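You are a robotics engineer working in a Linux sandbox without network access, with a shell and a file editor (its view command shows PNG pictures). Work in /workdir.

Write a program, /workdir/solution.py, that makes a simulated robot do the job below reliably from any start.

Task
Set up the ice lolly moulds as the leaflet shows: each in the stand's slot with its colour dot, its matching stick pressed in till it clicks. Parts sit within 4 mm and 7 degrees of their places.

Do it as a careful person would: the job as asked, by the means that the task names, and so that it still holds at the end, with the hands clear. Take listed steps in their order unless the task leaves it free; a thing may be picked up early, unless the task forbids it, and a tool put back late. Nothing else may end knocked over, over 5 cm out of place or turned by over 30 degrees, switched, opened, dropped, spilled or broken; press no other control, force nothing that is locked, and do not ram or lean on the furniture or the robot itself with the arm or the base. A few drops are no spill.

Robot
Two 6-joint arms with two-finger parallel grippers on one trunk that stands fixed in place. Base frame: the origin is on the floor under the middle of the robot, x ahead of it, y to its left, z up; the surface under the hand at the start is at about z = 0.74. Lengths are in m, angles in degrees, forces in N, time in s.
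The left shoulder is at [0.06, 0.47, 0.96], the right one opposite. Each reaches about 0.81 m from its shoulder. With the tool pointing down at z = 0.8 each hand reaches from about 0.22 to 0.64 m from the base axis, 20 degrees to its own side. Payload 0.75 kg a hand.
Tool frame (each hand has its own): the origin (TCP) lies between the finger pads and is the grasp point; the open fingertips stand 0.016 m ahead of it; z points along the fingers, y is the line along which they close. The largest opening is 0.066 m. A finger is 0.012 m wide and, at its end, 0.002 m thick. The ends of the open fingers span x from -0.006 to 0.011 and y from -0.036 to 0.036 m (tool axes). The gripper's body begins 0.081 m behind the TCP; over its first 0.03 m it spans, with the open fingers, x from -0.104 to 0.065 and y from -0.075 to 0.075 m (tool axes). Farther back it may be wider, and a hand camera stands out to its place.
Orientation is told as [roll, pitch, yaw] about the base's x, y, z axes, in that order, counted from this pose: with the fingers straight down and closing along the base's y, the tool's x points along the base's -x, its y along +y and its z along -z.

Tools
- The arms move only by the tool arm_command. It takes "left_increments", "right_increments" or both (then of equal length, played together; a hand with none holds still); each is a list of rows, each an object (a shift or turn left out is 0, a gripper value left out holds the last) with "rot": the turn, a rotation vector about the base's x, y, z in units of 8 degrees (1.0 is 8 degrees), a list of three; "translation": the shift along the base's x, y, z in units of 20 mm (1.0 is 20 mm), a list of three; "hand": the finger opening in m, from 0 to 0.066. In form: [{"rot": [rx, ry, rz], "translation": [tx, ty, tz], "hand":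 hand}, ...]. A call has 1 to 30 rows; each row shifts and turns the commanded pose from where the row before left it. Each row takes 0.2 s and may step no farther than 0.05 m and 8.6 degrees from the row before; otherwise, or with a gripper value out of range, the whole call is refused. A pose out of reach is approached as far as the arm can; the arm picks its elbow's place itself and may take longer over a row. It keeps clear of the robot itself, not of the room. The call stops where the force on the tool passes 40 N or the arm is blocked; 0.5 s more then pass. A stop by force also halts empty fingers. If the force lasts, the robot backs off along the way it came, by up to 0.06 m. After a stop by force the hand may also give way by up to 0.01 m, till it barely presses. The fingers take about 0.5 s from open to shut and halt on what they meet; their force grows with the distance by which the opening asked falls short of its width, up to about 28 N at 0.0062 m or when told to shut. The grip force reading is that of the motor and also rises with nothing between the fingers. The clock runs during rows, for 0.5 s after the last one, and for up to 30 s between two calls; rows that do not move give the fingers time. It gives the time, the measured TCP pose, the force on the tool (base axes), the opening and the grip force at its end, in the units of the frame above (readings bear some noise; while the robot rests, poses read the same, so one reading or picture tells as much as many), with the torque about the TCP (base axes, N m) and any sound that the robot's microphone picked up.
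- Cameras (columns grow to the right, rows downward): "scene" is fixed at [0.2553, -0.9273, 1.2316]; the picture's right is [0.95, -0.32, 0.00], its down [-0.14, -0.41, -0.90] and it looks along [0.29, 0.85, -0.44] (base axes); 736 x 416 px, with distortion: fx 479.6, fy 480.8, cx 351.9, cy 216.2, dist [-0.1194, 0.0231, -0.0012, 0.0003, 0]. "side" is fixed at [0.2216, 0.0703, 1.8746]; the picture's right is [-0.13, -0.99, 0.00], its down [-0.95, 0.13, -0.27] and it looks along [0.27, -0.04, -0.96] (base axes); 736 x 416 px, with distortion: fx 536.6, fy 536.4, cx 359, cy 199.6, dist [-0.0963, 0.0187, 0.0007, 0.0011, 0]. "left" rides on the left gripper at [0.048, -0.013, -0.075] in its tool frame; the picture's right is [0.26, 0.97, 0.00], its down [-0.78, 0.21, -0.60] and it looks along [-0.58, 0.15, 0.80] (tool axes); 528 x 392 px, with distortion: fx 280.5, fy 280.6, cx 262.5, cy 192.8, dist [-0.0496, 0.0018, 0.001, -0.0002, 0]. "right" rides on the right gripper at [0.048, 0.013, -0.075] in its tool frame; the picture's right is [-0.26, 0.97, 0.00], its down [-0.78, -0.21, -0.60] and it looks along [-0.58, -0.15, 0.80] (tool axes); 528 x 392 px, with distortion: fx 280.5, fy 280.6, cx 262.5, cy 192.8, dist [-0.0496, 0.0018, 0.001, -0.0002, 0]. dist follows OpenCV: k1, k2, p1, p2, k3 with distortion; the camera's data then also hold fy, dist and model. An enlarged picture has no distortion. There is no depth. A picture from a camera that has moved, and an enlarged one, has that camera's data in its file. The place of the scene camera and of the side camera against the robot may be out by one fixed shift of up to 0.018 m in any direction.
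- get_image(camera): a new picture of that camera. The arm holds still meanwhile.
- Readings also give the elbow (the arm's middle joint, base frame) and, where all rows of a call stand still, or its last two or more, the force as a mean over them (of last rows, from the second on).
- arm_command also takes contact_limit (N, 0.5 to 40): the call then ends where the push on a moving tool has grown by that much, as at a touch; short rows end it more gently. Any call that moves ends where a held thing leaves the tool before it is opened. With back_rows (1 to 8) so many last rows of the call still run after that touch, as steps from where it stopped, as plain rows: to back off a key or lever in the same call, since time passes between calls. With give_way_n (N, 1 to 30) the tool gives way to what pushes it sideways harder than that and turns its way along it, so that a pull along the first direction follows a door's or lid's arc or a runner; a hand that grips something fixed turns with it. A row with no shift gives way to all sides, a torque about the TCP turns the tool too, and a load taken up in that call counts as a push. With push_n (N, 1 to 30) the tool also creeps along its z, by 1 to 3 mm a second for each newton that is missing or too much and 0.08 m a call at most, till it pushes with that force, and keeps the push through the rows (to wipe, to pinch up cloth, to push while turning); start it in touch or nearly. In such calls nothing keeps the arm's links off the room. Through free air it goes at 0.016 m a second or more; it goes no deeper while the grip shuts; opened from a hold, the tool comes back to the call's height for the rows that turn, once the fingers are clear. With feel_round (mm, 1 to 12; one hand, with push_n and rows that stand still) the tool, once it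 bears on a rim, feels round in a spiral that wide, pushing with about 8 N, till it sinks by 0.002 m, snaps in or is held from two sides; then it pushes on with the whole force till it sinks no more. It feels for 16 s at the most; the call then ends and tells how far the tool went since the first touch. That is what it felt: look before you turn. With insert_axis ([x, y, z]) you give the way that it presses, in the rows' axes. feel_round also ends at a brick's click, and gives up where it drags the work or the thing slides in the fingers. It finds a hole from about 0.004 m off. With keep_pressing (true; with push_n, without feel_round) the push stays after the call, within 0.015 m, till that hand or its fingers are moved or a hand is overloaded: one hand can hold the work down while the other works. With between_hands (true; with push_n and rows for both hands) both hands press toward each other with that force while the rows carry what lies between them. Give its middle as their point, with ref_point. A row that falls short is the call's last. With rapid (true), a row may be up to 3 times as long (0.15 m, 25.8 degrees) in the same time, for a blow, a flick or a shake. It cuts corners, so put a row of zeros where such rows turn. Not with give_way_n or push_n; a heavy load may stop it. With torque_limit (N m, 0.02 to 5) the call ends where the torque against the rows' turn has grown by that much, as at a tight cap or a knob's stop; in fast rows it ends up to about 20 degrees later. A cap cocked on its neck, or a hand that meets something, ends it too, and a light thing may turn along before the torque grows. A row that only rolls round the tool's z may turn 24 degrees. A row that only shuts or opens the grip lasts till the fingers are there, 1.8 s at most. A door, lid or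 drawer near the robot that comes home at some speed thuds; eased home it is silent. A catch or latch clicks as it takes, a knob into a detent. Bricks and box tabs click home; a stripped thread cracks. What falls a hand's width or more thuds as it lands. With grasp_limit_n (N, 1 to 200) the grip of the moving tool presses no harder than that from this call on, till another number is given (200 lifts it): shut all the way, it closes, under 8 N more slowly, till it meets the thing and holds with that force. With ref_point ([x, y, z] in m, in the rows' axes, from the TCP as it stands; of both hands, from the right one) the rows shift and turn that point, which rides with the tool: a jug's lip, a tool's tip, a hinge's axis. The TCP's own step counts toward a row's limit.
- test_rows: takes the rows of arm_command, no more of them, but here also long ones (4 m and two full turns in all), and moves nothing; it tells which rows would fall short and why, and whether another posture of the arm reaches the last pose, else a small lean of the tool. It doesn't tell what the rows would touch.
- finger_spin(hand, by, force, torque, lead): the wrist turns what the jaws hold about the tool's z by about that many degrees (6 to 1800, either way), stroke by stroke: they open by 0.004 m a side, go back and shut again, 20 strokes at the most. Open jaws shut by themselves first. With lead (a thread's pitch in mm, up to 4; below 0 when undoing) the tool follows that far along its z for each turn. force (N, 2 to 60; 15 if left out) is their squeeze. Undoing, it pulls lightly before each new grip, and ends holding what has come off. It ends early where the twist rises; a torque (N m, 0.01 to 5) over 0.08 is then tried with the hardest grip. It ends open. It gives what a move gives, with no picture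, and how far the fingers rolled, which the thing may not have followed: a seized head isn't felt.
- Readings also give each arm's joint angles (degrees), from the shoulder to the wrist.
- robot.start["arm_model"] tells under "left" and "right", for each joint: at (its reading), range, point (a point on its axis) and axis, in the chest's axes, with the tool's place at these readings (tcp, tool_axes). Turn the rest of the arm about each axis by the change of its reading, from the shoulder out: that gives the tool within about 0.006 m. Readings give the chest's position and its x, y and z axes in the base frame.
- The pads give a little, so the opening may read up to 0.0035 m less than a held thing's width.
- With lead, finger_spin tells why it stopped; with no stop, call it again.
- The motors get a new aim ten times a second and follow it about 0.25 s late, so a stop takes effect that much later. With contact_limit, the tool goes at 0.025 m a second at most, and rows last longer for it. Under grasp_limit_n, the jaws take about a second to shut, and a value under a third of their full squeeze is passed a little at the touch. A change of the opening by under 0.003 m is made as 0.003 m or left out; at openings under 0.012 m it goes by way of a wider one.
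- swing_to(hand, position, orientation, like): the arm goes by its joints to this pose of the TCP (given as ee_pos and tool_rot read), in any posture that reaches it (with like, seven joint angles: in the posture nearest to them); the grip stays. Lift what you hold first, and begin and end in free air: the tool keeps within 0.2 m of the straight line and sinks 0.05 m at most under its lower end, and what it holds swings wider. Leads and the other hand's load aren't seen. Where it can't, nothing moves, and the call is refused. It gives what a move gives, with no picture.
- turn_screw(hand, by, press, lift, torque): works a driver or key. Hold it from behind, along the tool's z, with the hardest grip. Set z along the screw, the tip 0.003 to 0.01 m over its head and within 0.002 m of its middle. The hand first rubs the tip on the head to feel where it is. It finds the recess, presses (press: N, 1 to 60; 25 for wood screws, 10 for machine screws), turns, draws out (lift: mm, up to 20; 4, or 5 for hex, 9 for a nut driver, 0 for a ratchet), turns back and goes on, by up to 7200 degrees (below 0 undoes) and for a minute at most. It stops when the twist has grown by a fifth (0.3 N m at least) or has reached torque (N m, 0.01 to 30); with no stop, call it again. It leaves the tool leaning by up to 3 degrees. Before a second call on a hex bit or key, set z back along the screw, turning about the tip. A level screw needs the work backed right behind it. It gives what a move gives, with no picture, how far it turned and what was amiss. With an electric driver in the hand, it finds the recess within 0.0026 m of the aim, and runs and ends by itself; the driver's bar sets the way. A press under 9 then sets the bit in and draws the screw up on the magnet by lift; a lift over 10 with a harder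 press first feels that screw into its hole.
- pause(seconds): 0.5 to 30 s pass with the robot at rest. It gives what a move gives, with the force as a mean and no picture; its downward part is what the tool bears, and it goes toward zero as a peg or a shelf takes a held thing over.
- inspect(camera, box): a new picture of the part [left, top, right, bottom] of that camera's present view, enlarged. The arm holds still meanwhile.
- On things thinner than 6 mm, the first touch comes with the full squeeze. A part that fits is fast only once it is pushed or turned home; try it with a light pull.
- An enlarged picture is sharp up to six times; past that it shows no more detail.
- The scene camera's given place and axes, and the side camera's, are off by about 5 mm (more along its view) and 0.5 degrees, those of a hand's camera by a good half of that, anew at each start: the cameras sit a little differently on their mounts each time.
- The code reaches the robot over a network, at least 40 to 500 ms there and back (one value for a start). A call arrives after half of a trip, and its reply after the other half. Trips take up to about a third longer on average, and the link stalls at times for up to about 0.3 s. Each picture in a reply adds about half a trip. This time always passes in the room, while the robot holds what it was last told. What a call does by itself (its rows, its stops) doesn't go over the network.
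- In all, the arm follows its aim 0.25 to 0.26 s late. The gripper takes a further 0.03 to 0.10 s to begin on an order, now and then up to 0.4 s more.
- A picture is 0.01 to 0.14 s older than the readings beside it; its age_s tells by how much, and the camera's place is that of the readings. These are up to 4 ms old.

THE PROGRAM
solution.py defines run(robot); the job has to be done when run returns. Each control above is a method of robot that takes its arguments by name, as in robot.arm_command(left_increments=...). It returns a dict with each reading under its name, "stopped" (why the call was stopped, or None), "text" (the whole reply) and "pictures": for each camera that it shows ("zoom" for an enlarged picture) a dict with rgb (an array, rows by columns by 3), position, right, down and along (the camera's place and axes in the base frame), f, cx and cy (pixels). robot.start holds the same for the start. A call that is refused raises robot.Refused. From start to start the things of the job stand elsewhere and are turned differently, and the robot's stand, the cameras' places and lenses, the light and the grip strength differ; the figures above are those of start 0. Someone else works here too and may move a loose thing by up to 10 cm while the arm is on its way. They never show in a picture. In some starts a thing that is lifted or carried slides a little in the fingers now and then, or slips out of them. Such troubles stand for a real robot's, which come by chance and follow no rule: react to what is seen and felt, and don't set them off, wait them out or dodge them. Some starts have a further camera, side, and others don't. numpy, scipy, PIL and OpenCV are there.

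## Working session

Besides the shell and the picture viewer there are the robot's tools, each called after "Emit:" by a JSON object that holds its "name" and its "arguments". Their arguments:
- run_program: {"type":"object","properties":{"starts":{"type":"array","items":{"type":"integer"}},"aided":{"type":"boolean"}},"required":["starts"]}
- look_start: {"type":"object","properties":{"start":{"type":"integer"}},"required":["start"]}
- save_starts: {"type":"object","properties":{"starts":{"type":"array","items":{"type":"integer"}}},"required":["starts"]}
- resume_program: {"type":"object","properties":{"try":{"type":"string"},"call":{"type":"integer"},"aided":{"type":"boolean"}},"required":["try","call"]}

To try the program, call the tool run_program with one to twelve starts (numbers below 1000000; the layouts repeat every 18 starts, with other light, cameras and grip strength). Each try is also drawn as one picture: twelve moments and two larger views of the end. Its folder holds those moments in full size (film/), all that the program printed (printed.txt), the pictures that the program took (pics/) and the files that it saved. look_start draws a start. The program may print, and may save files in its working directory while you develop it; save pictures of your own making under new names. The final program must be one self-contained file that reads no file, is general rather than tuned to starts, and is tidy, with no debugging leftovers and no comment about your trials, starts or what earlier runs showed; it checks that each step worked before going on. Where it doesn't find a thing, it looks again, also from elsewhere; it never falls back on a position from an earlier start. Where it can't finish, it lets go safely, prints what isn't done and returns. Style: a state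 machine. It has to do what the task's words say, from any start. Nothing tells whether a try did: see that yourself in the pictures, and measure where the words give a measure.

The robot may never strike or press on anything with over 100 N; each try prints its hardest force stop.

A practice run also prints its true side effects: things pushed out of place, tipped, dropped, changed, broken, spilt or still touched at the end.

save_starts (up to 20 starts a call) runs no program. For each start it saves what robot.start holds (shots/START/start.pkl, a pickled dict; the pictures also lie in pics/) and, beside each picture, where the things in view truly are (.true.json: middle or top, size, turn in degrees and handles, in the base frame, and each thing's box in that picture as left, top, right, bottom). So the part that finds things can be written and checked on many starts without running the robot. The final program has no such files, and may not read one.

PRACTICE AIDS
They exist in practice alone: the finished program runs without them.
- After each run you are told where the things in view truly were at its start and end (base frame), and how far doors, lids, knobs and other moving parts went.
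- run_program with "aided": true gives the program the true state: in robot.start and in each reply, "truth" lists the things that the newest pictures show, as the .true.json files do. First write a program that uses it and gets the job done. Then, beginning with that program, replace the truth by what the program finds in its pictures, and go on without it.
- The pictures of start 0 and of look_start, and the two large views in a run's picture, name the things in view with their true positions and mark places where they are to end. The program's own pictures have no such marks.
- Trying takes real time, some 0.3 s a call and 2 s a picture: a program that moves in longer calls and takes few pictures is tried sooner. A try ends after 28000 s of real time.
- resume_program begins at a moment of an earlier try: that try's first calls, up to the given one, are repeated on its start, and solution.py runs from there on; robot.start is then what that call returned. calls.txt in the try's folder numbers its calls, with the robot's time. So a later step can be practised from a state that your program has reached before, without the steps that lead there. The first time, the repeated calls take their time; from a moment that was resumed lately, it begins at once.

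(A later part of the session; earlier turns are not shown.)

```bash
cd /workdir && cat parts/65_finding.py parts/75_travel.py
```

```text
# ---------------------------------------------------------------- finding things

CELL = 0.002
GRID = np.stack(np.meshgrid(np.arange(0.16, 0.90, CELL), np.arange(-0.72, 0.76, CELL), indexing="ij"), -1)
DRAINER_TOP = TABLE + 0.062
DRAINER_HOLES = np.array([(x, y) for x in (-0.0475, 0.0475) for y in (-0.072, 0, 0.072)])


def overhead(shot, image, height):
    """The image as seen on the level grid at that height, and where it can be trusted."""
    points = np.dstack([GRID, np.full(GRID.shape[:2], height)])
    pixels, steep = shot.project(points), unit(shot.T[:3, 3] - points)[..., 2] > 0.55
    return sample(image.astype(np.float32), pixels), shot.shows(points) & steep & (
        sample(grown(shot.blind, 2).astype(np.float32), pixels) < 0.5)


def pooled(layers):
    """Mean of (values, trusted) layers; 0 where none is trusted."""
    return sum(values * trusted for values, trusted in layers) / np.maximum(sum(trusted for _, trusted in layers), 1)


def best_placing(score, points, weights, yaws, allowed):
    """The level pose at which the weighted points collect the most from the score grid: (sum, place, yaw)."""
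    score, best = score.astype(np.float32), (-np.inf, None, None)
    size = int(np.linalg.norm(points, axis=1).max() / CELL) + 2
    for yaw in yaws:
        kernel = np.zeros((2 * size + 1,) * 2, np.float32)
        cells = np.round(points @ about(2, yaw)[:2, :2].T / CELL).astype(int) + size
        np.add.at(kernel, tuple(cells.T), weights)
        sums = np.where(allowed, cv2.filter2D(score, -1, kernel, borderType=cv2.BORDER_CONSTANT), -np.inf)
        cell = np.unravel_index(sums.argmax(), sums.shape)
        best = max(best, (sums[cell], GRID[cell], yaw), key=lambda found: found[0])
    return best


def find_drainer(shots):
    """Pose of the drainer's top from its six holes."""
    radius = np.linalg.norm(np.mgrid[-7:8, -7:8], axis=0) * CELL
    hole, around = [(mask / mask.sum()).astype(np.float32) for mask in (radius < 0.0058, np.abs(radius - 0.011) < 0.0022)]
    layers = []
    for shot in shots:
        light, trusted = overhead(shot, np.log(shot.rgb.mean(2) + 0.03), DRAINER_TOP)
        grey = overhead(shot, shot.saturation < shot.wood_saturation - 0.17, DRAINER_TOP)[0] * trusted
        level = cv2.filter2D(light, -1, around)
        rough = np.sqrt(np.maximum(cv2.filter2D(light ** 2, -1, around) - level ** 2, 0))
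        contrast = level - cv2.filter2D(light, -1, hole)
        plain = cv2.filter2D(grey, -1, around)
        layers.append((np.clip(contrast - 3 * rough, 0, 1) ** 0.5 * (plain > 0.85), plain > 0.85))
    score, everywhere = pooled(layers), np.ones(GRID.shape[:2], bool)
    _, _, yaw = best_placing(cv2.dilate(score, np.ones((2, 2))), DRAINER_HOLES, 1, range(-90, 90, 3), everywhere)
    total, place, yaw = best_placing(score, DRAINER_HOLES, 1, np.arange(yaw - 3, yaw + 3.1, 0.5), everywhere)
    return pose(about(2, yaw), (*place, DRAINER_TOP)) if total > 1.2 else None


def find_leaflet(shots, stand):
    """Pose of the middle of the leaflet's foot: the long edge behind the stand where wood gives way to paper."""
    paper = pooled([overhead(shot, 1 - 2 * ramp(shot.saturation, shot.wood_saturation - 0.14, 0.1), TABLE)
                    for shot in shots])
    points = np.stack(np.meshgrid(np.arange(-0.012, 0.013, 0.004), np.arange(-0.24, 0.241, 0.004)), -1).reshape(-1, 2)
    points = points[np.abs(points[:, 0]) > 0.001]
    weights = np.where((points[:, 0] > 0) & (np.abs(points[:, 1]) < 0.21), 1, -1) / len(points)
    behind = (GRID[..., 0] > stand[0, 3] + 0.09) & (np.abs(GRID[..., 1] - stand[1, 3]) < 0.25)
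    total, place, yaw = best_placing(paper, points, weights, np.arange(-15, 16, 1.5), behind)
    return pose(about(2, yaw), (*place, TABLE)) if total > 0.4 else None


def find_heaps(shots):
    """Boxes round big coloured things such as folded clothes."""
    def vivid(shot):
        return (shot.saturation > shot.wood_saturation + 0.17) | (
            (np.abs(wrapped(shot.hue - 30)) > 30) & (shot.saturation > 0.35))

    mask = pooled([overhead(shot, vivid(shot), TABLE + 0.04) for shot in shots]) > 0.5
    mask = ~grown(~grown(mask, 2), 20)
    heaps = []
    for contour in cv2.findContours(grown(mask, 18).astype(np.uint8), cv2.RETR_EXTERNAL, cv2.CHAIN_APPROX_NONE)[0]:
        centre, size, yaw = cv2.minAreaRect((GRID[contour[:, 0, 1], contour[:, 0, 0]] / MM).astype(np.float32))
        heaps.append(box(pose(about(2, yaw), (*np.array(centre) * MM, TABLE)), (0, 0, 21), (*np.array(size) / 2 + 4, 21)))
    return heaps


def box_corners(T, half):
    return apply(T, np.array(list(itertools.product((-1, 1), repeat=3))) * half)


def cover_for(shot, world, colour):
    """Where a part of that colour could lie hidden: behind fingers, other parts, the stand or the drainer."""
    tops = world.drainer_boxes()[:3] + [box(world.stand, (0, 0, -2), (164, 42, 2))]
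    return hiding(shot, colour) | shot.silhouette([box_corners(*top) for top in tops])


def rest_prior(kind, T, loose=1):
    """How far a part at rest may be from this pose."""
    if kind == "mould":
        return belief((25, 25, 5), (1.5 * loose, 1.5 * loose, 25))
    return belief((25, 25, 6), (6 * loose, 8 * loose, 25), about(2, heading(T[:, 2])))


USUAL_TURNS = [(kind, about(2, yaw) @ R) for kind in RESTS for R in RESTS[kind].values()
               for yaw in range(0, 180 if abs(R[2, 2]) > 0.99 else 360, 15)]
ODD_TURNS = [(kind, about(2, yaw) @ about(1, tilt) @ about(2, roll)) for kind in RESTS for yaw in range(0, 360, 20)
             for tilt in (20, 45, 65, 90, 115, 140) for roll in range(0, 180, 45)]


def patches_of(shots, world, colour, each=2):
    """Patches of that colour that could be a loose part, the plainest few for each place: (shot, pixel)."""
    found = []
    for shot in shots:
        mask = grown(shot.tint(colour) > 0.5, 1)
        if world.leaflet is not None:
            page = box(world.leaflet @ pose(about(1, 27)), (0, 0, 150), (0, 210, 130))
            mask &= ~shot.silhouette([box_corners(*page)])
        count, _, stats, centres = cv2.connectedComponentsWithStats(mask.astype(np.uint8))
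        for pixels, centre in zip(stats[1:, 4], centres[1:]):
            place = shot.on_level(centre, TABLE + 0.025)
            area = pixels * (shot.local(place)[2] / shot.focal[0] / MM) ** 2
            if 200 < area < 40000 and pixels > 60 and 0.1 < place[0] < 0.88 and abs(place[1]) < 0.75:
                found.append((pixels * (0.3 + shot.shows(place, 40)), place, shot, centre))
    chosen = []
    for patch in sorted(found, key=lambda patch: -patch[0]):
        if sum(np.linalg.norm(patch[1] - other[1]) < 0.04 for other in chosen) < each:
            chosen.append(patch)
    return [patch[2:] for patch in chosen]


def floors_at(shot, pixel, world):
    """Heights of the surfaces on which a part seen at that pixel could lie."""
    floors = [TABLE + 0.003]
    moulds = [part_boxes("mould", part.T)[0] for part in world.parts.values() if part.seated and part.kind == "mould"]
    for T, half in world.drainer_boxes()[:1] + world.heaps + [world.stand_box(), BENCH_TOP] + moulds:
        top = T[2, 3] + half[2]
        if (np.abs(apply(inverse(T), shot.on_level(pixel[None], top + 0.02)))[0, :2] < half[:2] + 0.01).all():
            floors.append(top)
    return np.unique(np.round(floors, 3))


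def guesses_at(shot, pixel, proof, floor, turns, count):
    """For each kind, the poses on that floor whose outlines best fit the colour round the pixel: (kind, pose)."""
    per_metre = shot.focal[0] / shot.local(shot.on_level(pixel, floor + 0.025))[2]
    zoom, half, slack = min(1.0, 400 / per_metre), 30, 18
    warp = np.array([[zoom, 0, half + slack - zoom * pixel[0]], [0, zoom, half + slack - zoom * pixel[1]]])
    window = cv2.warpAffine(cv2.GaussianBlur(proof, (0, 0), 0.4 / zoom), warp, (2 * (half + slack) + 1,) * 2,
                            borderValue=-0.05)
    found = []
    for kind, R in turns:
        height = floor + (0.002 if kind == "stick" and R[2, 2] > 0.99 else -lowest(kind, pose(R)))
        T = pose(R, shot.on_level(pixel, height))
        shape = draw(np.zeros((2 * half + 1,) * 2, np.uint8),
                     [(shot.project(apply(T, solid)) - pixel) * zoom + half for solid in SOLIDS[kind]])
        _, total, _, at = cv2.minMaxLoc(cv2.matchTemplate(window, shape.astype(np.float32), cv2.TM_CCORR))
        found.append((total, kind, pose(R, shot.on_level(pixel + (np.array(at) - slack) / zoom, height))))
    chosen = {kind: [] for kind in RESTS}
    for total, kind, T in sorted(found, key=lambda guess: -guess[0]):
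        if len(chosen[kind]) < count and total > 0 and all(mismatch(T, U)[1] > 30 for U in chosen[kind]):
            chosen[kind].append(T)
    return [(kind, T) for kind in chosen for T in chosen[kind]]


def like(T, reference):
    """T, or T after a half turn about its own axis, whichever is nearer to the reference."""
    return min(T @ HALF_TURN, key=lambda option: apart(option, reference)[1])


def mismatch(T, reference):
    return apart(like(T, reference), reference)


@dataclass
class Sighting:
    kind: str
    T: np.ndarray
    gain: float = 0.0
    quality: float = 0.0


def weigh(views, colour, guess, loose):
    """Fit a resting part in every view (shot, cover) of it; pool the poses and see how much colour is explained."""
    slack, prior = np.diag([2.0] * 3 + [1.0] * 3) ** 2, rest_prior(guess.kind, guess.T, loose)
    information, pull, gain, quality = prior, np.zeros(6), 0.0, 0.0
    for shot, cover in views:
        fit = part_fit(shot, guess.kind, colour, guess.T, belief([4] * 3, [5] * 3) + prior, (6, 4, 3), cover)
        area = fit.area * (shot.local(guess.T[:3, 3])[2] / shot.focal[0] / MM) ** 2
        gain += (2 * fit.score - 1) * area
        if fit.score > 0.6:
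            weight = fit.information @ np.linalg.inv(np.eye(6) + slack @ fit.information)
            information, pull = information + weight, pull + weight @ difference(fit.T, guess.T)
            quality = max(quality, fit.score * min(area / 700, 1))
    return Sighting(guess.kind, nudged(guess.T, np.linalg.solve(information, pull)), gain / max(len(views), 1), quality)


def sightings(shots, world, colour, thorough=False):
    """The poses in which parts of that colour may be lying, judged by all the shots, the likeliest first."""
    covers = {shot: cover_for(shot, world, colour) for shot in shots}
    turns, count, loose = (USUAL_TURNS + ODD_TURNS, 6, 3) if thorough else (USUAL_TURNS, 3, 1)
    guesses = []
    for shot, pixel in patches_of(shots, world, colour):
        proof = evidence(shot, colour, covers[shot])
        for floor in floors_at(shot, pixel, world):
            for kind, T in guesses_at(shot, pixel, proof, floor, turns, count):
                fit = part_fit(shot, kind, colour, T, rest_prior(kind, T, loose), (8, 5, 3), covers[shot])
                if fit.score > 0.65 and all(kind != other.kind or np.greater(mismatch(fit.T, other.T), (8, 15)).any()
                                            for other in guesses):
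                    guesses.append(Sighting(kind, fit.T))

    def views_of(T):
        showing = [shot for shot in shots if shot.shows(T[:3, 3], 0)]
        return [(shot, covers[shot]) for shot in sorted(showing, key=lambda s: apart(s.T, T)[0])[:5]]

    for keep in (None, 8):
        guesses = sorted((weigh(views_of(guess.T), colour, guess, loose) for guess in guesses[:keep]),
                         key=lambda guess: -guess.gain * guess.quality ** 4)
        best = [guess for k, guess in enumerate(guesses) if guess.gain > 0 and guess.quality > 0.4 and sum(
            other.kind == guess.kind and apart(other.T, guess.T)[0] < 40 for other in guesses[:k]) < 2]
        guesses = best
    return guesses


def find_pair(shots, world, colour):
    """The mould and the stick of that colour that together explain the most: {kind: pose}."""
    found = [guess for guess in sightings(shots, world, colour) if guess.quality > 0.65]
    pairs = [pair for pair in itertools.combinations(found, 2)
             if pair[0].kind != pair[1].kind and apart(pair[0].T, pair[1].T)[0] > 30]
    best = max(pairs, key=lambda pair: sum(guess.gain * guess.quality ** 4 for guess in pair), default=found[:1])
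    return {guess.kind: guess.T for guess in best}


def stand_from(row, order):
    """The pose of the stand from a row of its dots."""
    places, dots = np.array([place for _, place in row]), DOTS[[order.index(colour) for colour, _ in row]]
    R = about(2, heading(places[-1] - places[0]))
    return pose(R, places.mean(0) - R @ dots.mean(0))


# ---------------------------------------------------------------- getting about

def home_of(arm):
    return arm.joints(pose(aim(-20 * SIDE[arm.hand], 20), (0.33, 0.40 * SIDE[arm.hand], 1.05)))


def joint_leg(arm, start, end):
    """Joint angles on the straight way between two postures, about one row apart."""
    tools = arm.pose_at(np.linspace(start, end, 9))
    steps = np.array([apart(A, B) for A, B in zip(tools, tools[1:])]).max(0) * 8
    count = int(max(steps[0] / (30 if arm.held else 40), steps[1] / 7.5, np.abs(end - start).max() / 9)) + 1
    return np.linspace(start, end, count + 1)[1:]


def sight_line(arm, R):
    """The direction in which the hand's camera sees past its fingertips when the tool is turned by R."""
    return R @ arm.mount[:3, :3] @ unit(np.array([0, -0.4, 1]))


class Navigator:
    """Finds and follows ways through free air."""

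    def __init__(self, world, arms):
        self.world, self.arms = world, arms

    def gaps(self, arm, q, opening=None):
        """Gap between the arm at joint angles q and everything else, the other arm included."""
        balls, other = arm_balls(arm, q, opening), self.arms[OTHER[arm.hand]]
        gaps = clearance(balls, self.world.boxes(arm.held, other.held), TABLE, 0.04)
        near = np.linalg.norm(arm.pose_at(q)[..., :3, 3] - other.T[:3, 3], axis=-1) < 0.55
        if near.any():
            gaps[near] = np.minimum(gaps[near], gap_between(balls[near][..., ::2, :], arm_balls(other, other.q)[::2]))
        return gaps

    def exits(self, arm, q):
        """Postures through which the arm might leave this one."""
        T = arm.pose_at(q)
        inward = unit((shoulder(arm.hand) - T[:3, 3]) * [1, 1, 0])
        poses = [shifted(T, 0.05 * UP), shifted(backed(T, 0.06), 0.02 * UP), shifted(T, 0.12 * UP + 0.02 * inward),
                 shifted(backed(T, 0.07), 0.09 * UP), shifted(T, 0.2 * UP + 0.08 * inward)]
        options = arm.joints(np.array(poses))
        return [q] + [option for option in options if np.isfinite(strain(option)) and np.abs(option - q).max() < 70]

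    def route(self, arm, goal, opening):
        """Legs that keep clear of what is known, and high over the table where they are far from both ends."""
        def room_at(q):
            return np.array([self.gaps(arm, q, opening), clearance(arm_balls(arm, q, opening), [], TABLE, 1) / 3])

        ends = np.array([arm.q, goal])
        room_at_ends, places, spare = room_at(ends), arm.pose_at(ends)[:, :3, 3], {}

        def room(start, end):
            key = (start.tobytes(), end.tobytes())
            if key not in spare:
                q = np.linspace(start, end, 2 * len(joint_leg(arm, start, end)) + 3)
                away = np.linalg.norm(arm.pose_at(q)[:, None, :3, 3] - places, axis=-1)
                wanted = np.minimum((room_at_ends[:, None] - 0.003 + 0.12 * away).min(-1), 0.025)
                spare[key] = (room_at(q) - wanted).min()
            return spare[key]

        ways = [[arm.q, out, *via, into, goal] for via in ([], [home_of(arm)])
                for out in self.exits(arm, arm.q) for into in self.exits(arm, goal)]
        ways = [[(a, b) for a, b in zip(way, way[1:]) if a is not b] for way in ways]
        ways.sort(key=lambda way: sum(np.abs(b - a).max() + 5 for a, b in way))
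        for tolerance in (0, 0.005, 0.012):
            for way in ways:
                if all(room(a, b) > -tolerance for a, b in way):
                    return [joint_leg(arm, a, b) for a, b in way]
        raise Setback(f"the {arm.hand} arm finds no free way")

    def travel(self, arm, goal, opening=None):
        """Go to a posture or a tool pose."""
        goal = arm.joints(goal) if goal.ndim == 2 else goal
        if np.isnan(goal).any():
            raise Setback(f"the {arm.hand} arm cannot reach there")
        arm.follow(self.route(arm, goal, opening), opening)

    def make_room_for(self, arm):
        self.park(self.arms[OTHER[arm.hand]])

    def park(self, arm):
        if np.abs(arm.q - home_of(arm)).max() > 6:
            self.travel(arm, home_of(arm))

    def vantage(self, arm, T, points, opening):
        """A free posture near the tool pose T from which the camera sees the most of the points."""
        across = np.arange(-0.06, 0.061, 0.02)
        offsets = np.array(list(itertools.product(across, across, (0, 0.025, 0.05))))
        q = arm.joints(shifted(T, offsets))
        able = np.isfinite(strain(q))
        if not able.any():
            raise Setback(f"the {arm.hand} arm cannot reach there")
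        q, offsets = q[able], offsets[able]
        merit = (arm.sees(q, points, opening) - 2.5 * np.linalg.norm(offsets, axis=1) - 0.05 * strain(q)
                 + 100 * np.minimum(self.gaps(arm, q, opening), 0.012))
        return q[merit.argmax()]

    def viewpoints(self, arm, target):
        """Free postures from which the hand's camera has the target above its fingertips: postures, eyes, costs."""
        toward, distances = heading(target - shoulder(arm.hand)), np.array([0.19, 0.24, 0.30])
        R = np.array([aim(toward + swing, lean, roll) for swing in range(-75, 76, 25) for lean in range(0, 71, 14)
                      for roll in range(-135, 136, 45)])
        eyes = target - distances[:, None, None] * sight_line(arm, R)
        q = arm.joints(pose(R, eyes - R @ arm.mount[:3, 3])).reshape(-1, 6)
        costs = strain(q) + np.abs(q - arm.q).max(-1) / 150 + 0.4 * np.repeat(np.arange(len(distances)), len(R))
        able = np.isfinite(costs)
        q, eyes, costs = q[able], eyes.reshape(-1, 3)[able], costs[able]
        rays = np.concatenate([np.linspace(target, eyes, 40, axis=1)[:, 2:], np.zeros((len(q), 38, 1))], -1)
        costs += 4 * (clearance(rays, self.world.fixtures()) < 0.002)
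        free = (self.gaps(arm, q, WIDE_OPEN) > 0.03) & (arm.pose_at(q)[:, 2, 3] > TABLE + 0.07)
        return q[free], eyes[free], costs[free]
```

```bash
cd /workdir && cat parts/70_planner.py parts/80_scout.py
```

```text
# ---------------------------------------------------------------- grasps and plans

STANDOFF = 0.05
MOVE_COST = 8.0
HOPELESS = 6 * MOVE_COST
PLAY = 0.014
SEAT_PLAY = 0.008
# Height above its place at which a part is just clear of what it goes into.
ENTRY = {"mould": 0.047, "stick": 0.060}
# Name, height along the part, how far the pinch may lie off that height, width, thickness (mm) and cost.
FEATURES = {"mould": (("top", 23, 7, 46, 30.5, 0), ("middle", 0, 12, 44, 28, 0.5)),
            "stick": (("handle", 27, 8, 22, 9, 0), ("blade", -29, 11, 10.5, 4, 0), ("flange", 6.5, 0, 51.6, 35.6, 2))}


@dataclass
class Grasp:
    """Where the tool is in the part's frame and what it pinches; one grasp or a stack of them."""
    T: np.ndarray
    feature: np.ndarray
    width: np.ndarray
    cost: np.ndarray

    def __getitem__(self, which):
        return Grasp(self.T[which], self.feature[which], self.width[which], self.cost[which])

    def opening(self, play=PLAY):
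        return np.minimum(self.width + play, WIDE_OPEN)

    def fits(self, kind, gap):
        return clearance(placed(self.T, hand_balls("left", self.opening(0.008))), part_boxes(kind, np.eye(4)), -1) > gap


def grasp_grid(kind, slides, azimuths, skews, leans):
    """Pinches of each feature, slid along it, turned about it, skewed against it and leaning from its axis."""
    feature, slide, azimuth, skew, lean, roll = np.meshgrid(range(len(FEATURES[kind])), slides, azimuths, skews, leans,
                                                            (0, 180), indexing="ij")
    name, height, slack, long, short, cost = (np.array(column)[feature] for column in zip(*FEATURES[kind]))
    R = about(2, azimuth) @ about(0, skew) @ aim(0, lean, roll)
    across = np.abs(R[..., 1])
    width = ((short * across[..., 0]) ** 1.25 + (long * across[..., 1]) ** 1.25) ** 0.8 + 12 * across[..., 2]
    cost = cost + np.abs(slide) + np.abs(wrapped(4 * azimuth)) / 50 + np.abs(skew) / 5
    grasps = Grasp(pose(R, ((height + slide * slack) * MM)[..., None] * UP - R @ PINCH), name, width * MM, cost)
    return grasps[(width < 57) & ((slack > 0) | (slide == 0))]


def grasp_of(arm):
    """The grasp in which the arm holds its part, as a stack of one."""
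    T = inverse(arm.in_hand)
    pinched = apply(T, PINCH[None])[0, 2] / MM
    feature = min(FEATURES[arm.held.kind], key=lambda feature: abs(pinched - feature[1]) - feature[2])[0]
    return Grasp(T[None], np.array([feature]), np.array([arm.opening + 0.001]), np.zeros(1))


@dataclass
class Reach:
    """A tool pose at which an arm takes a part, and the direction from which it comes there."""
    cost: float
    arm: Arm
    grasp: Grasp
    T: np.ndarray
    away: np.ndarray
    opening: float

    def off(self, distance=STANDOFF):
        return shifted(self.T, distance * self.away)


@dataclass
class Outlook:
    """Costs still to come for a part: per hand and square grasp while it is held, and per stop on the table."""
    holding: dict
    stops: np.ndarray
    lying: np.ndarray


def backed(T, distance=STANDOFF):
    return shifted(T, -distance * T[..., :3, 2])


def lean_of(T):
    return np.arccos(np.clip(-T[..., 2, 2], -1, 1)) / DEG


def strain(q):
    """Cost of a posture: it grows near the ends of the joints' travel and is infinite beyond them."""
    low, high = np.array([-100, -60, 20, -155, 8, -171]), np.array([130, 66, 150, 155, 121, 171])
    room = np.minimum(q - low, high - q) / [20, 8, 16, 40, 16, 18]
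    cost = 3 * np.square(np.maximum(1 - room, 0)).sum(-1) + 0.4 * np.square(q[..., 5] / 180)
    return np.where((room > 0).all(-1), cost, np.inf)


def crowding(gap, least=0.001):
    return np.where(gap > least, 6 * np.square(np.maximum(1 - gap / 0.010, 0)), np.inf)


def hold_costs(arm, tools, openings, boxes, floor=TABLE, least=0.001, away=None, lift=0.03):
    """Cost of having the open fingers at each tool pose and of coming and going there."""
    shape, tools = tools.shape[:-2], tools.reshape(-1, 4, 4)
    openings = np.broadcast_to(openings, shape).ravel()
    away = -tools[:, :3, 2] if away is None else np.broadcast_to(away, (len(tools), 3))
    costs = np.where(lean_of(tools) < 76, np.square(lean_of(tools) / 60), np.inf)
    for shift in (0 * away, STANDOFF * away, 0 * away + lift * UP):
        able = np.isfinite(costs)
        costs[able] += strain(arm.joints(shifted(tools[able], shift[able]))) / 2
    gaps = np.full(len(costs), np.inf)
    for distance in (0, 0.02, STANDOFF):
        able = np.isfinite(costs) & (gaps > least)
        there = placed(shifted(tools[able], distance * away[able]), hand_balls(arm.hand, openings[able]))
        gaps[able] = np.minimum(gaps[able], clearance(there, boxes, floor - 0.004, 0.01))
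    return (costs + crowding(gaps, least)).reshape(shape)


def tools_for(poses, grasps):
    """Tool poses [pose, half turn of the part, grasp]."""
    return poses[:, None, None] @ HALF_TURN[:, None] @ grasps.T


def best_of(costs):
    return np.unravel_index(np.argmin(costs), costs.shape)


class Planner:
    """Chooses grasps, and the stops on the table or in the air that lead from them to a part's place."""

    def __init__(self, world, arms):
        self.world, self.arms = world, arms
        self.square, self.skewed, self.nearest = {}, {}, {}
        for kind in SOLIDS:
            square = grasp_grid(kind, [0], (0, 90), [0], range(0, 171, 10))
            square = square[square.fits(kind, 0.0025)]
            skewed = grasp_grid(kind, (0, -1, 1), np.arange(0, 180, 7.5), range(-30, 31, 10), range(0, 171, 5))
            turns = (HALF_TURN[:, None] @ square.T)[..., :3, :3].reshape(2, -1, 9).astype(np.float32)
            likeness = (turns @ skewed.T[:, :3, :3].reshape(-1, 9).T.astype(np.float32)).max(0)
            self.nearest[kind] = np.where(square.feature[:, None] == skewed.feature, likeness, -9).argmax(0)
            self.square[kind], self.skewed[kind] = square, skewed
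        sticks = self.square["stick"]
        self.takes = sticks[(sticks.feature == "handle") & (lean_of(sticks.T) < 46)]
        turns = about(2, np.arange(0, 360, 30))[:, None, None] @ about(1, np.arange(15, 180, 25))[:, None] @ about(
            2, np.arange(0, 180, 30))
        places = np.array(list(itertools.product((0.31, 0.37), (-0.08, 0, 0.08), (0.87, 0.93))))
        self.meetings = pose(turns.reshape(-1, 1, 3, 3), places).reshape(-1, 4, 4)
        self.taking = {hand: self.air_costs(arm, self.takes) for hand, arm in arms.items()}
        self.passing = {hand: np.array([self.pass_costs(arm, sticks[[k]]).min((0, 1, 2))
                                        for k in np.flatnonzero(sticks.feature == "blade")])
                        for hand, arm in arms.items()}

    def air_costs(self, arm, grasps):
        """Costs [meeting, half turn, grasp] of holding a stick at the meeting poses."""
        tools = tools_for(self.meetings, grasps)
        costs = np.where(lean_of(tools) < 100, 10 * (tools[..., 2, 3] - 0.83), np.inf)
        for way in (tools, backed(tools, 0.08)):
            able = np.isfinite(costs)
            costs[able] += strain(arm.joints(way[able])) / 2
            able = np.isfinite(costs)
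            body = placed(way[able], SHUT_HANDS[arm.hand][~IN_FINGER])
            costs[able] += crowding(clearance(body, [BENCH], TABLE + 0.02) / 2)
        return costs

    def pass_costs(self, giver, grasp):
        """Costs [meeting, giver's half turn, taker's half turn, take] of handing a stick to the other arm."""
        taker = OTHER[giver.hand]
        giving = placed(HALF_TURN[:, None] @ grasp.T, hand_balls(giver.hand, grasp.opening()))
        near = crowding(gap_between(giving, placed(self.takes.T, hand_balls(taker, self.takes.opening()))) / 2.5)
        return self.air_costs(giver, grasp)[..., None] + self.taking[taker][:, None] + near[[[0, 1], [1, 0]]]

    def lay_costs(self, arm, part, poses, grasps, play=PLAY, lift=0.03):
        """Costs [pose, half turn, grasp] of taking or leaving the part at these poses."""
        return hold_costs(arm, tools_for(poses, grasps), grasps.opening(play), self.world.boxes(part),
                          lift=lift) + grasps.cost / 2

    def seat_costs(self, arm, part, grasps):
        """Costs [half turn, grasp] of putting the part in its place."""
        costs = self.lay_costs(arm, part, self.world.goal(part)[None], grasps, SEAT_PLAY, ENTRY[part.kind])[0]
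        if part.kind == "stick":
            leans = lean_of(grasps.T)
            costs += np.where((grasps.feature == "handle") & (leans < 56), np.square(leans / 25), np.inf)
        return costs

    def onward_costs(self, giver, part):
        """For each take, the cost of seating a stick that the other arm has taken from this one."""
        return self.seat_costs(self.arms[OTHER[giver.hand]], part, self.takes).min(0)

    def finish_costs(self, arm, part):
        """For each square grasp, the cost of finishing the part without setting it down."""
        grasps = self.square[part.kind]
        costs = self.seat_costs(arm, part, grasps).min(0)
        if part.kind == "stick":
            costs[grasps.feature == "blade"] = (self.passing[arm.hand] + self.onward_costs(arm, part)).min(1)
        return costs

    def stops(self, part):
        """Poses at which the part could be set down on the free table in front."""
        places = np.array(list(itertools.product((0.27, 0.32, 0.37), np.linspace(-0.28, 0.28, 9), [0])))
        turns = [about(2, np.arange(0, 360, 30)) @ RESTS[part.kind]["flat"]]
        if part.kind == "mould":
            turns.append(about(2, np.arange(0, 180, 15)))
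        poses = resting(part.kind, np.vstack(turns)[:, None], places).reshape(-1, 4, 4)
        return poses[clearance(placed(poses, part_balls(part.kind)), self.world.boxes(part), 0) > 0.02]

    def outlook(self, part, due=True):
        """What lies ahead for a part; one that is not due yet has to be set down first."""
        stops = self.stops(part)
        finish = {hand: self.finish_costs(arm, part) for hand, arm in self.arms.items()}
        there = {hand: self.lay_costs(arm, part, stops, self.square[part.kind]).min(1)
                 for hand, arm in self.arms.items()}
        holding = finish
        for _ in range(4):
            lying = MOVE_COST + np.minimum(*[(there[hand] + holding[hand]).min(1) for hand in HANDS])
            laying = {hand: (there[hand] + lying[:, None]).min(0, initial=np.inf) for hand in HANDS}
            holding = {hand: np.minimum(finish[hand], laying[hand]) for hand in HANDS}
        return Outlook(holding if due else laying, stops, lying)

    def pick(self, part, outlook, boxes, hands=HANDS):
        """The best way to pick the part up, or None. Grasps are looked at in the order of their promise."""
        grasps, floor, best = self.skewed[part.kind], min(lowest(part.kind, part.T), TABLE + 0.008), None
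        for arm in map(self.arms.get, hands):
            promise = grasps.cost + np.minimum(outlook.holding[arm.hand], HOPELESS)[self.nearest[part.kind]]
            for batch in np.array_split(np.argsort(promise), len(promise) // 1500):
                if best and promise[batch[0]] >= best.cost:
                    break
                some = grasps[batch]
                tools = tools_for(part.T[None], some)[0]
                for away, play, surcharge in ((None, PLAY, 0), (UP, PLAY, 1), (None, 0.008, 2)):
                    costs = hold_costs(arm, tools, some.opening(play), boxes, floor, -0.006, away)
                    able = np.isfinite(costs).any(0)
                    costs[:, able] += np.where(some[able].fits(part.kind, 0.0005), 0, np.inf)
                    costs += promise[batch] + surcharge
                    turn, k = best_of(costs)
                    if costs[turn, k] < (best.cost if best else np.inf):
                        T = tools[turn, k]
                        best = Reach(costs[turn, k], arm, some[k], T, -T[:3, 2] if away is None else away,
                                     some[k].opening(play))
        return best

    def hemmed_in(self):
        """Loose sticks that will be much harder to get at once the stand is filled."""
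        world, found = self.world, []
        for part in world.loose():
            if part.kind == "stick" and clearance(placed(part.T, part_balls("stick")), [world.stand_box()], 0, 1) < 0.13:
                filled = [piece for other in world.parts.values() if other is not part
                          for piece in part_boxes(other.kind, world.goal(other))]
                outlook = self.outlook(part)
                now, later = (self.pick(part, outlook, world.boxes(part) + more) for more in ([], filled))
                if now and (not later or later.cost > now.cost + MOVE_COST):
                    found.append(part)
        return found

    def meeting(self, giver):
        """The best free handover of the stick in the giver's hand: cost, giver's pose, take in the stick's frame."""
        part, grasp, taker = giver.held, grasp_of(giver), self.arms[OTHER[giver.hand]]
        costs, boxes = self.pass_costs(giver, grasp) + self.onward_costs(giver, part), self.world.boxes(part)
        for index in np.argsort(costs, None)[:min(300, np.isfinite(costs).sum())]:
            meeting, given, taken, take = np.unravel_index(index, costs.shape)
            stick, take = self.meetings[meeting] @ HALF_TURN[given], HALF_TURN[given ^ taken] @ self.takes.T[take]
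            giving = arm_balls(giver, giver.joints(stick @ grasp.T[0]))
            taking = arm_balls(taker, taker.joints(np.array([stick @ take, backed(stick @ take, 0.08)])), 0.03)
            if min(clearance(giving, boxes), clearance(taking, boxes).min(), gap_between(giving, taking[1])) > 0.015:
                return costs.flat[index], stick @ grasp.T[0], take
        return np.inf, None, None

    def way_out(self, arm):
        """Tool poses that bring the part just gripped clear of its surroundings."""
        T, part = arm.T, arm.held
        if (T @ arm.in_hand)[2, 2] > 0.9:
            ways = [[0.06 * UP + inward * unit((shoulder(arm.hand) - T[:3, 3]) * [1, 1, 0])] for inward in (0, 0.012)]
        else:
            ways = [[0.05 * UP], [-0.05 * T[:3, 2] + 0.01 * UP]]
            ways += [[out + rise * UP, out + 0.05 * UP] for radius in (0.015, 0.03, 0.06, 0.09)
                     for out in circle(radius) for rise in (0.002, radius / 3)]

        def trouble(way):
            marks = np.vstack([np.zeros(3), way])
            steps = np.vstack([np.linspace(a, b, 9)[1:] for a, b in zip(marks, marks[1:])])
            q = arm.joints(shifted(T, steps))
            if not np.isfinite(strain(q[-1])) or np.isnan(q).any():
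                return np.inf
            rubbing = np.maximum(0.004 - clearance(arm_balls(arm, q), self.world.boxes(part), 0, 0.004), 0)
            lengths = np.linalg.norm(np.diff(np.vstack([marks[0], steps]), axis=0), axis=1)
            return lengths @ (1 + np.square(rubbing / 0.002)) + 10 * rubbing[-1]

        return [shifted(T, step) for step in min(ways, key=trouble)]


# ---------------------------------------------------------------- looking about

# Tool poses of the left arm (x, y, azimuth, lean, roll) from which its camera covers its half of the table.
SWEEP = ((0.32, 0.35, -45, 45, -135), (0.56, 0.45, 0, 30, -135), (0.62, 0.35, 0, 30, -135),
         (0.56, 0.25, -20, 45, -135), (0.52, 0.08, -45, 45, -135), (0.38, 0.15, -45, 30, -135),
         (0.32, 0.05, -45, 30, -135))
# Views of the stand by the left arm: place along it, azimuth, lean, roll and distance.
STAND_VIEWS = ((0.04, -10, 30, -90, 0.27), (0.06, -15, 25, 0, 0.25), (0.06, -30, 30, 30, 0.28))
LOOKALIKES = pose(np.array([about(2, 90), about(1, 180), about(1, 180) @ about(2, 90)]))


def corners(shape, T):
    return apply(T, np.vstack([solid[::len(solid) // 12] for solid in SHAPES[shape]]))


class Scout:
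    """Keeps the picture of the world true, with the hands' cameras."""

    def __init__(self, world, arms, navigator):
        self.world, self.arms, self.navigator = world, arms, navigator

    def view(self, arm, goal):
        self.navigator.travel(arm, goal, None if arm.held else WIDE_OPEN)
        return arm.look()

    def view_of(self, arm, points, near):
        """A picture of the points from somewhere near that tool pose."""
        return self.view(arm, self.navigator.vantage(arm, near, points, arm.opening if arm.held else WIDE_OPEN))

    def sweep(self, arm):
        side = SIDE[arm.hand]
        self.navigator.make_room_for(arm)
        return [self.view(arm, pose(aim(azimuth * side, lean, roll * side), (x, y * side, 1.1)))
                for x, y, azimuth, lean, roll in SWEEP]

    def stand_views(self, arm, middle):
        side, shots = SIDE[arm.hand], []
        self.navigator.make_room_for(arm)
        for along, azimuth, lean, roll, distance in STAND_VIEWS:
            R = aim(azimuth * side, lean, roll * side)
            eye = middle + [0, along * side, 0] - distance * sight_line(arm, R)
            T = pose(R, np.maximum(eye - R @ arm.mount[:3, 3], [-1, -1, 0.92]))
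            if np.isfinite(strain(arm.joints(T))):
                shots.append(self.view(arm, T))
        return shots

    def survey(self):
        """Look over the whole table, calibrate the arms on the stand and find everything."""
        world, shots = self.world, []
        for arm in self.arms.values():
            shots += self.sweep(arm)
            arm.balance(shots[-len(SWEEP):])
            places = [place for shot in shots for _, place in dot_row(shot)]
            if places:
                shots += self.stand_views(arm, np.mean(places, 0) - [DOT_OFFSET, 0, 0])
        row = max(map(dot_row, shots[::-1]), key=len)
        if len(row) < 6:
            raise Setback("the stand's dots are not to be seen")
        world.order = [colour for colour, _ in row]
        world.stand = calibrate(self.arms.values(), shots, world.order, stand_from(row, world.order))
        self.find_fixtures(shots)
        for colour in HUES:
            for kind, T in find_pair(shots, world, colour).items():
                world.parts[kind, colour].T = T

    def find_fixtures(self, shots):
        world = self.world
        world.drainer, world.heaps = find_drainer(shots), find_heaps(shots)
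        world.leaflet = find_leaflet(shots, world.stand)

    def stand_seen(self, shot):
        """Correct the pose of the stand from one picture, if it is about where it was thought to be."""
        world, prior = self.world, belief((4, 4, 2), (0.6, 0.6, 1.5))
        fit = stand_fit(shot, world.order, levelled(world.stand, STAND_TOP), prior, wide=True)
        if fit.support < 35 or not dots_near(shot, world.order, fit.T, 0.002):
            return False
        world.move_stand(fit.T)
        return True

    def find_stand(self):
        """Look for the stand anew, first where it was and then over the whole table."""
        world, arms = self.world, [arm for arm in self.arms.values() if not arm.held]
        for look in (lambda arm: self.stand_views(arm, world.stand[:3, 3]), self.sweep):
            for arm in arms:
                shot = max(look(arm), key=lambda shot: len(dot_row(shot)), default=None)
                if shot and dot_row(shot):
                    world.move_stand(stand_from(dot_row(shot), world.order))
                    self.stand_seen(shot)
                    return
        raise Setback("the stand is not to be seen")

    def apart_from_partner(self, shot, part):
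        """The shot without the other part of that colour, if that one is in the stand."""
        partner = self.world.partner(part)
        if not partner.seated:
            return shot
        return shot.without(part.colour, grown(shot.silhouette(SOLIDS[partner.kind], partner.T), 5))

    def lying_fit(self, shot, part, T, prior):
        shot = self.apart_from_partner(shot, part)
        return part_fit(shot, part.kind, part.colour, T, prior, blind=cover_for(shot, self.world, part.colour))

    def recognised(self, shot, part):
        """Correct the pose of a lying part from a picture of all of it, if that shows it as it was thought to lie."""
        prior = belief((6, 6, 3), (4, 4, 8))
        fit = self.lying_fit(shot, part, part.T, prior)
        doubt = fit.score < 0.88 or any(self.lying_fit(shot, part, fit.T @ turn, prior).gain > 1.03 * fit.gain
                                        for turn in LOOKALIKES)
        if fit.score < 0.7 or fit.support < 15 or (doubt and not part.studied):
            return False
        part.T = fit.T
        for other in self.world.loose():
            if other is not part and apart(other.T, part.T)[0] < 130 and shot.shows(corners(other.kind, other.T)).all():
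                fit = self.lying_fit(shot, other, other.T, prior)
                other.T = fit.T if fit.score > 0.88 and fit.support > 50 else other.T
        return True

    def still_there(self, shot, part):
        """Correct the pose of a lying part from close by, unless the picture speaks against its being there."""
        fit = self.lying_fit(shot, part, part.T, belief((3, 3, 1.5), (1.5, 1.5, 4)))
        if fit.score > 0.7 and fit.support >= 15 and np.less(apart(fit.T, part.T), (8, 12)).all():
            part.T = fit.T
            return True
        return fit.area < 300

    def seen_in_hand(self, shot, arm, spread=((4, 2, 4), (4, 8, 4))):
        """Correct the pose of the part in that arm's fingers; the spread is given in the tool's axes."""
        part, hinge = arm.held, pose(p=PINCH)
        shot, prior = self.apart_from_partner(shot, part), belief(*spread, arm.T[:3, :3])

        def fit_from(in_hand, reaches):
            return part_fit(shot, part.kind, part.colour, arm.T @ in_hand, prior, reaches)

        fit = fit_from(arm.in_hand, (20, 14, 10, 7, 5, 3))
        if fit.score < 0.88:
            guesses = [hinge @ pose(about(1, swing)) @ inverse(hinge) @ arm.in_hand @ pose(about(2, roll), slide * UP)
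                       for swing in range(0, 360, 20) for roll in (0, 90) for slide in (-0.012, 0, 0.012)]
            proof = evidence(shot, part.colour, hiding(shot, part.colour))
            guesses.sort(key=lambda guess: -proof[shot.silhouette(SOLIDS[part.kind], arm.T @ guess)].sum())
            rival = max((fit_from(guess, (20, 14, 10, 7, 5, 3)) for guess in guesses[:8]), key=lambda fit: fit.gain)
            fit = rival if rival.gain > 1.1 * fit.gain else fit
        if fit.score < 0.7 or fit.support < 15:
            return False
        arm.in_hand = inverse(arm.T) @ fit.T
        return True

    def seen_in_slot(self, shot, part):
        """Correct the pose of a mould, or of a stick with its mould, that is in the stand."""
        goal, foot = self.world.goal(part), self.world.goal(self.world.parts["mould", part.colour]) @ pose(p=-0.03 * UP)
        prior = belief((3, 3, 2), (4, 4, 3))
        starts = [nudged(foot, (0, 0, 0, *tip, 0)) @ inverse(foot) @ goal
                  for tip in ((0, 0), (9, 0), (-9, 0), (0, 9), (0, -9))]
        fit = max((part_fit(shot, "seated " + part.kind, part.colour, start, prior, (10, 7, 5, 3, 3), expected=goal)
                   for start in starts), key=lambda fit: fit.gain)
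        if fit.score < 0.75 or fit.support < 25:
            return False
        part.T = fit.T
        if part.kind == "stick":
            self.world.partner(part).T = fit.T @ inverse(STICK_IN_MOULD)
        return True

    def study(self, part, place):
        """Look at a place from three sides and take the part's pose from that, if it lies there."""
        options = {arm: self.navigator.viewpoints(arm, place) for arm in self.arms.values() if not arm.held}
        arm = max(options, key=lambda arm: np.exp(-options[arm][2]).sum())
        (q, eyes, costs), shots = options[arm], []
        self.navigator.make_room_for(arm)
        for _ in range(min(3, len(q))):
            best = costs.argmin()
            shots.append(self.apart_from_partner(self.view(arm, q[best]), part))
            costs = costs + 5 * np.exp(-np.square(np.linalg.norm(unit(eyes - place) - unit(eyes[best] - place), axis=1) / 0.5))
        found = sightings(shots, self.world, part.colour, thorough=True)
        for k, guess in enumerate(found):
            if guess.kind == part.kind and all(apart(other.T, guess.T)[0] > 30 for other in found[:k]):
                part.T, part.studied = guess.T, True
                return True
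        return False

    def locate(self, part):
        """Look for a part: where it was last, then wherever its colour shows, then under the drainer."""
        world = self.world
        if part.last_place is not None and self.study(part, np.r_[part.last_place[:2], TABLE + 0.025]):
            return True
        shots = [shot for arm in self.arms.values() for shot in self.sweep(arm)]
        self.find_fixtures(shots)
        shots = [self.apart_from_partner(shot, part) for shot in shots]
        leads = [guess.T[:3, 3] for guess in sightings(shots, world, part.colour) if guess.kind == part.kind][:2]
        leads += [shot.on_level(pixel, TABLE + 0.025) for shot, pixel in patches_of(shots, world, part.colour, 1)][:4]
        if world.drainer is not None:
            leads.append(world.drainer[:3, 3] - 0.04 * UP)
        return any(self.study(part, place) for k, place in enumerate(leads)
                   if all(np.linalg.norm(place - other) > 0.05 for other in leads[:k]))
```

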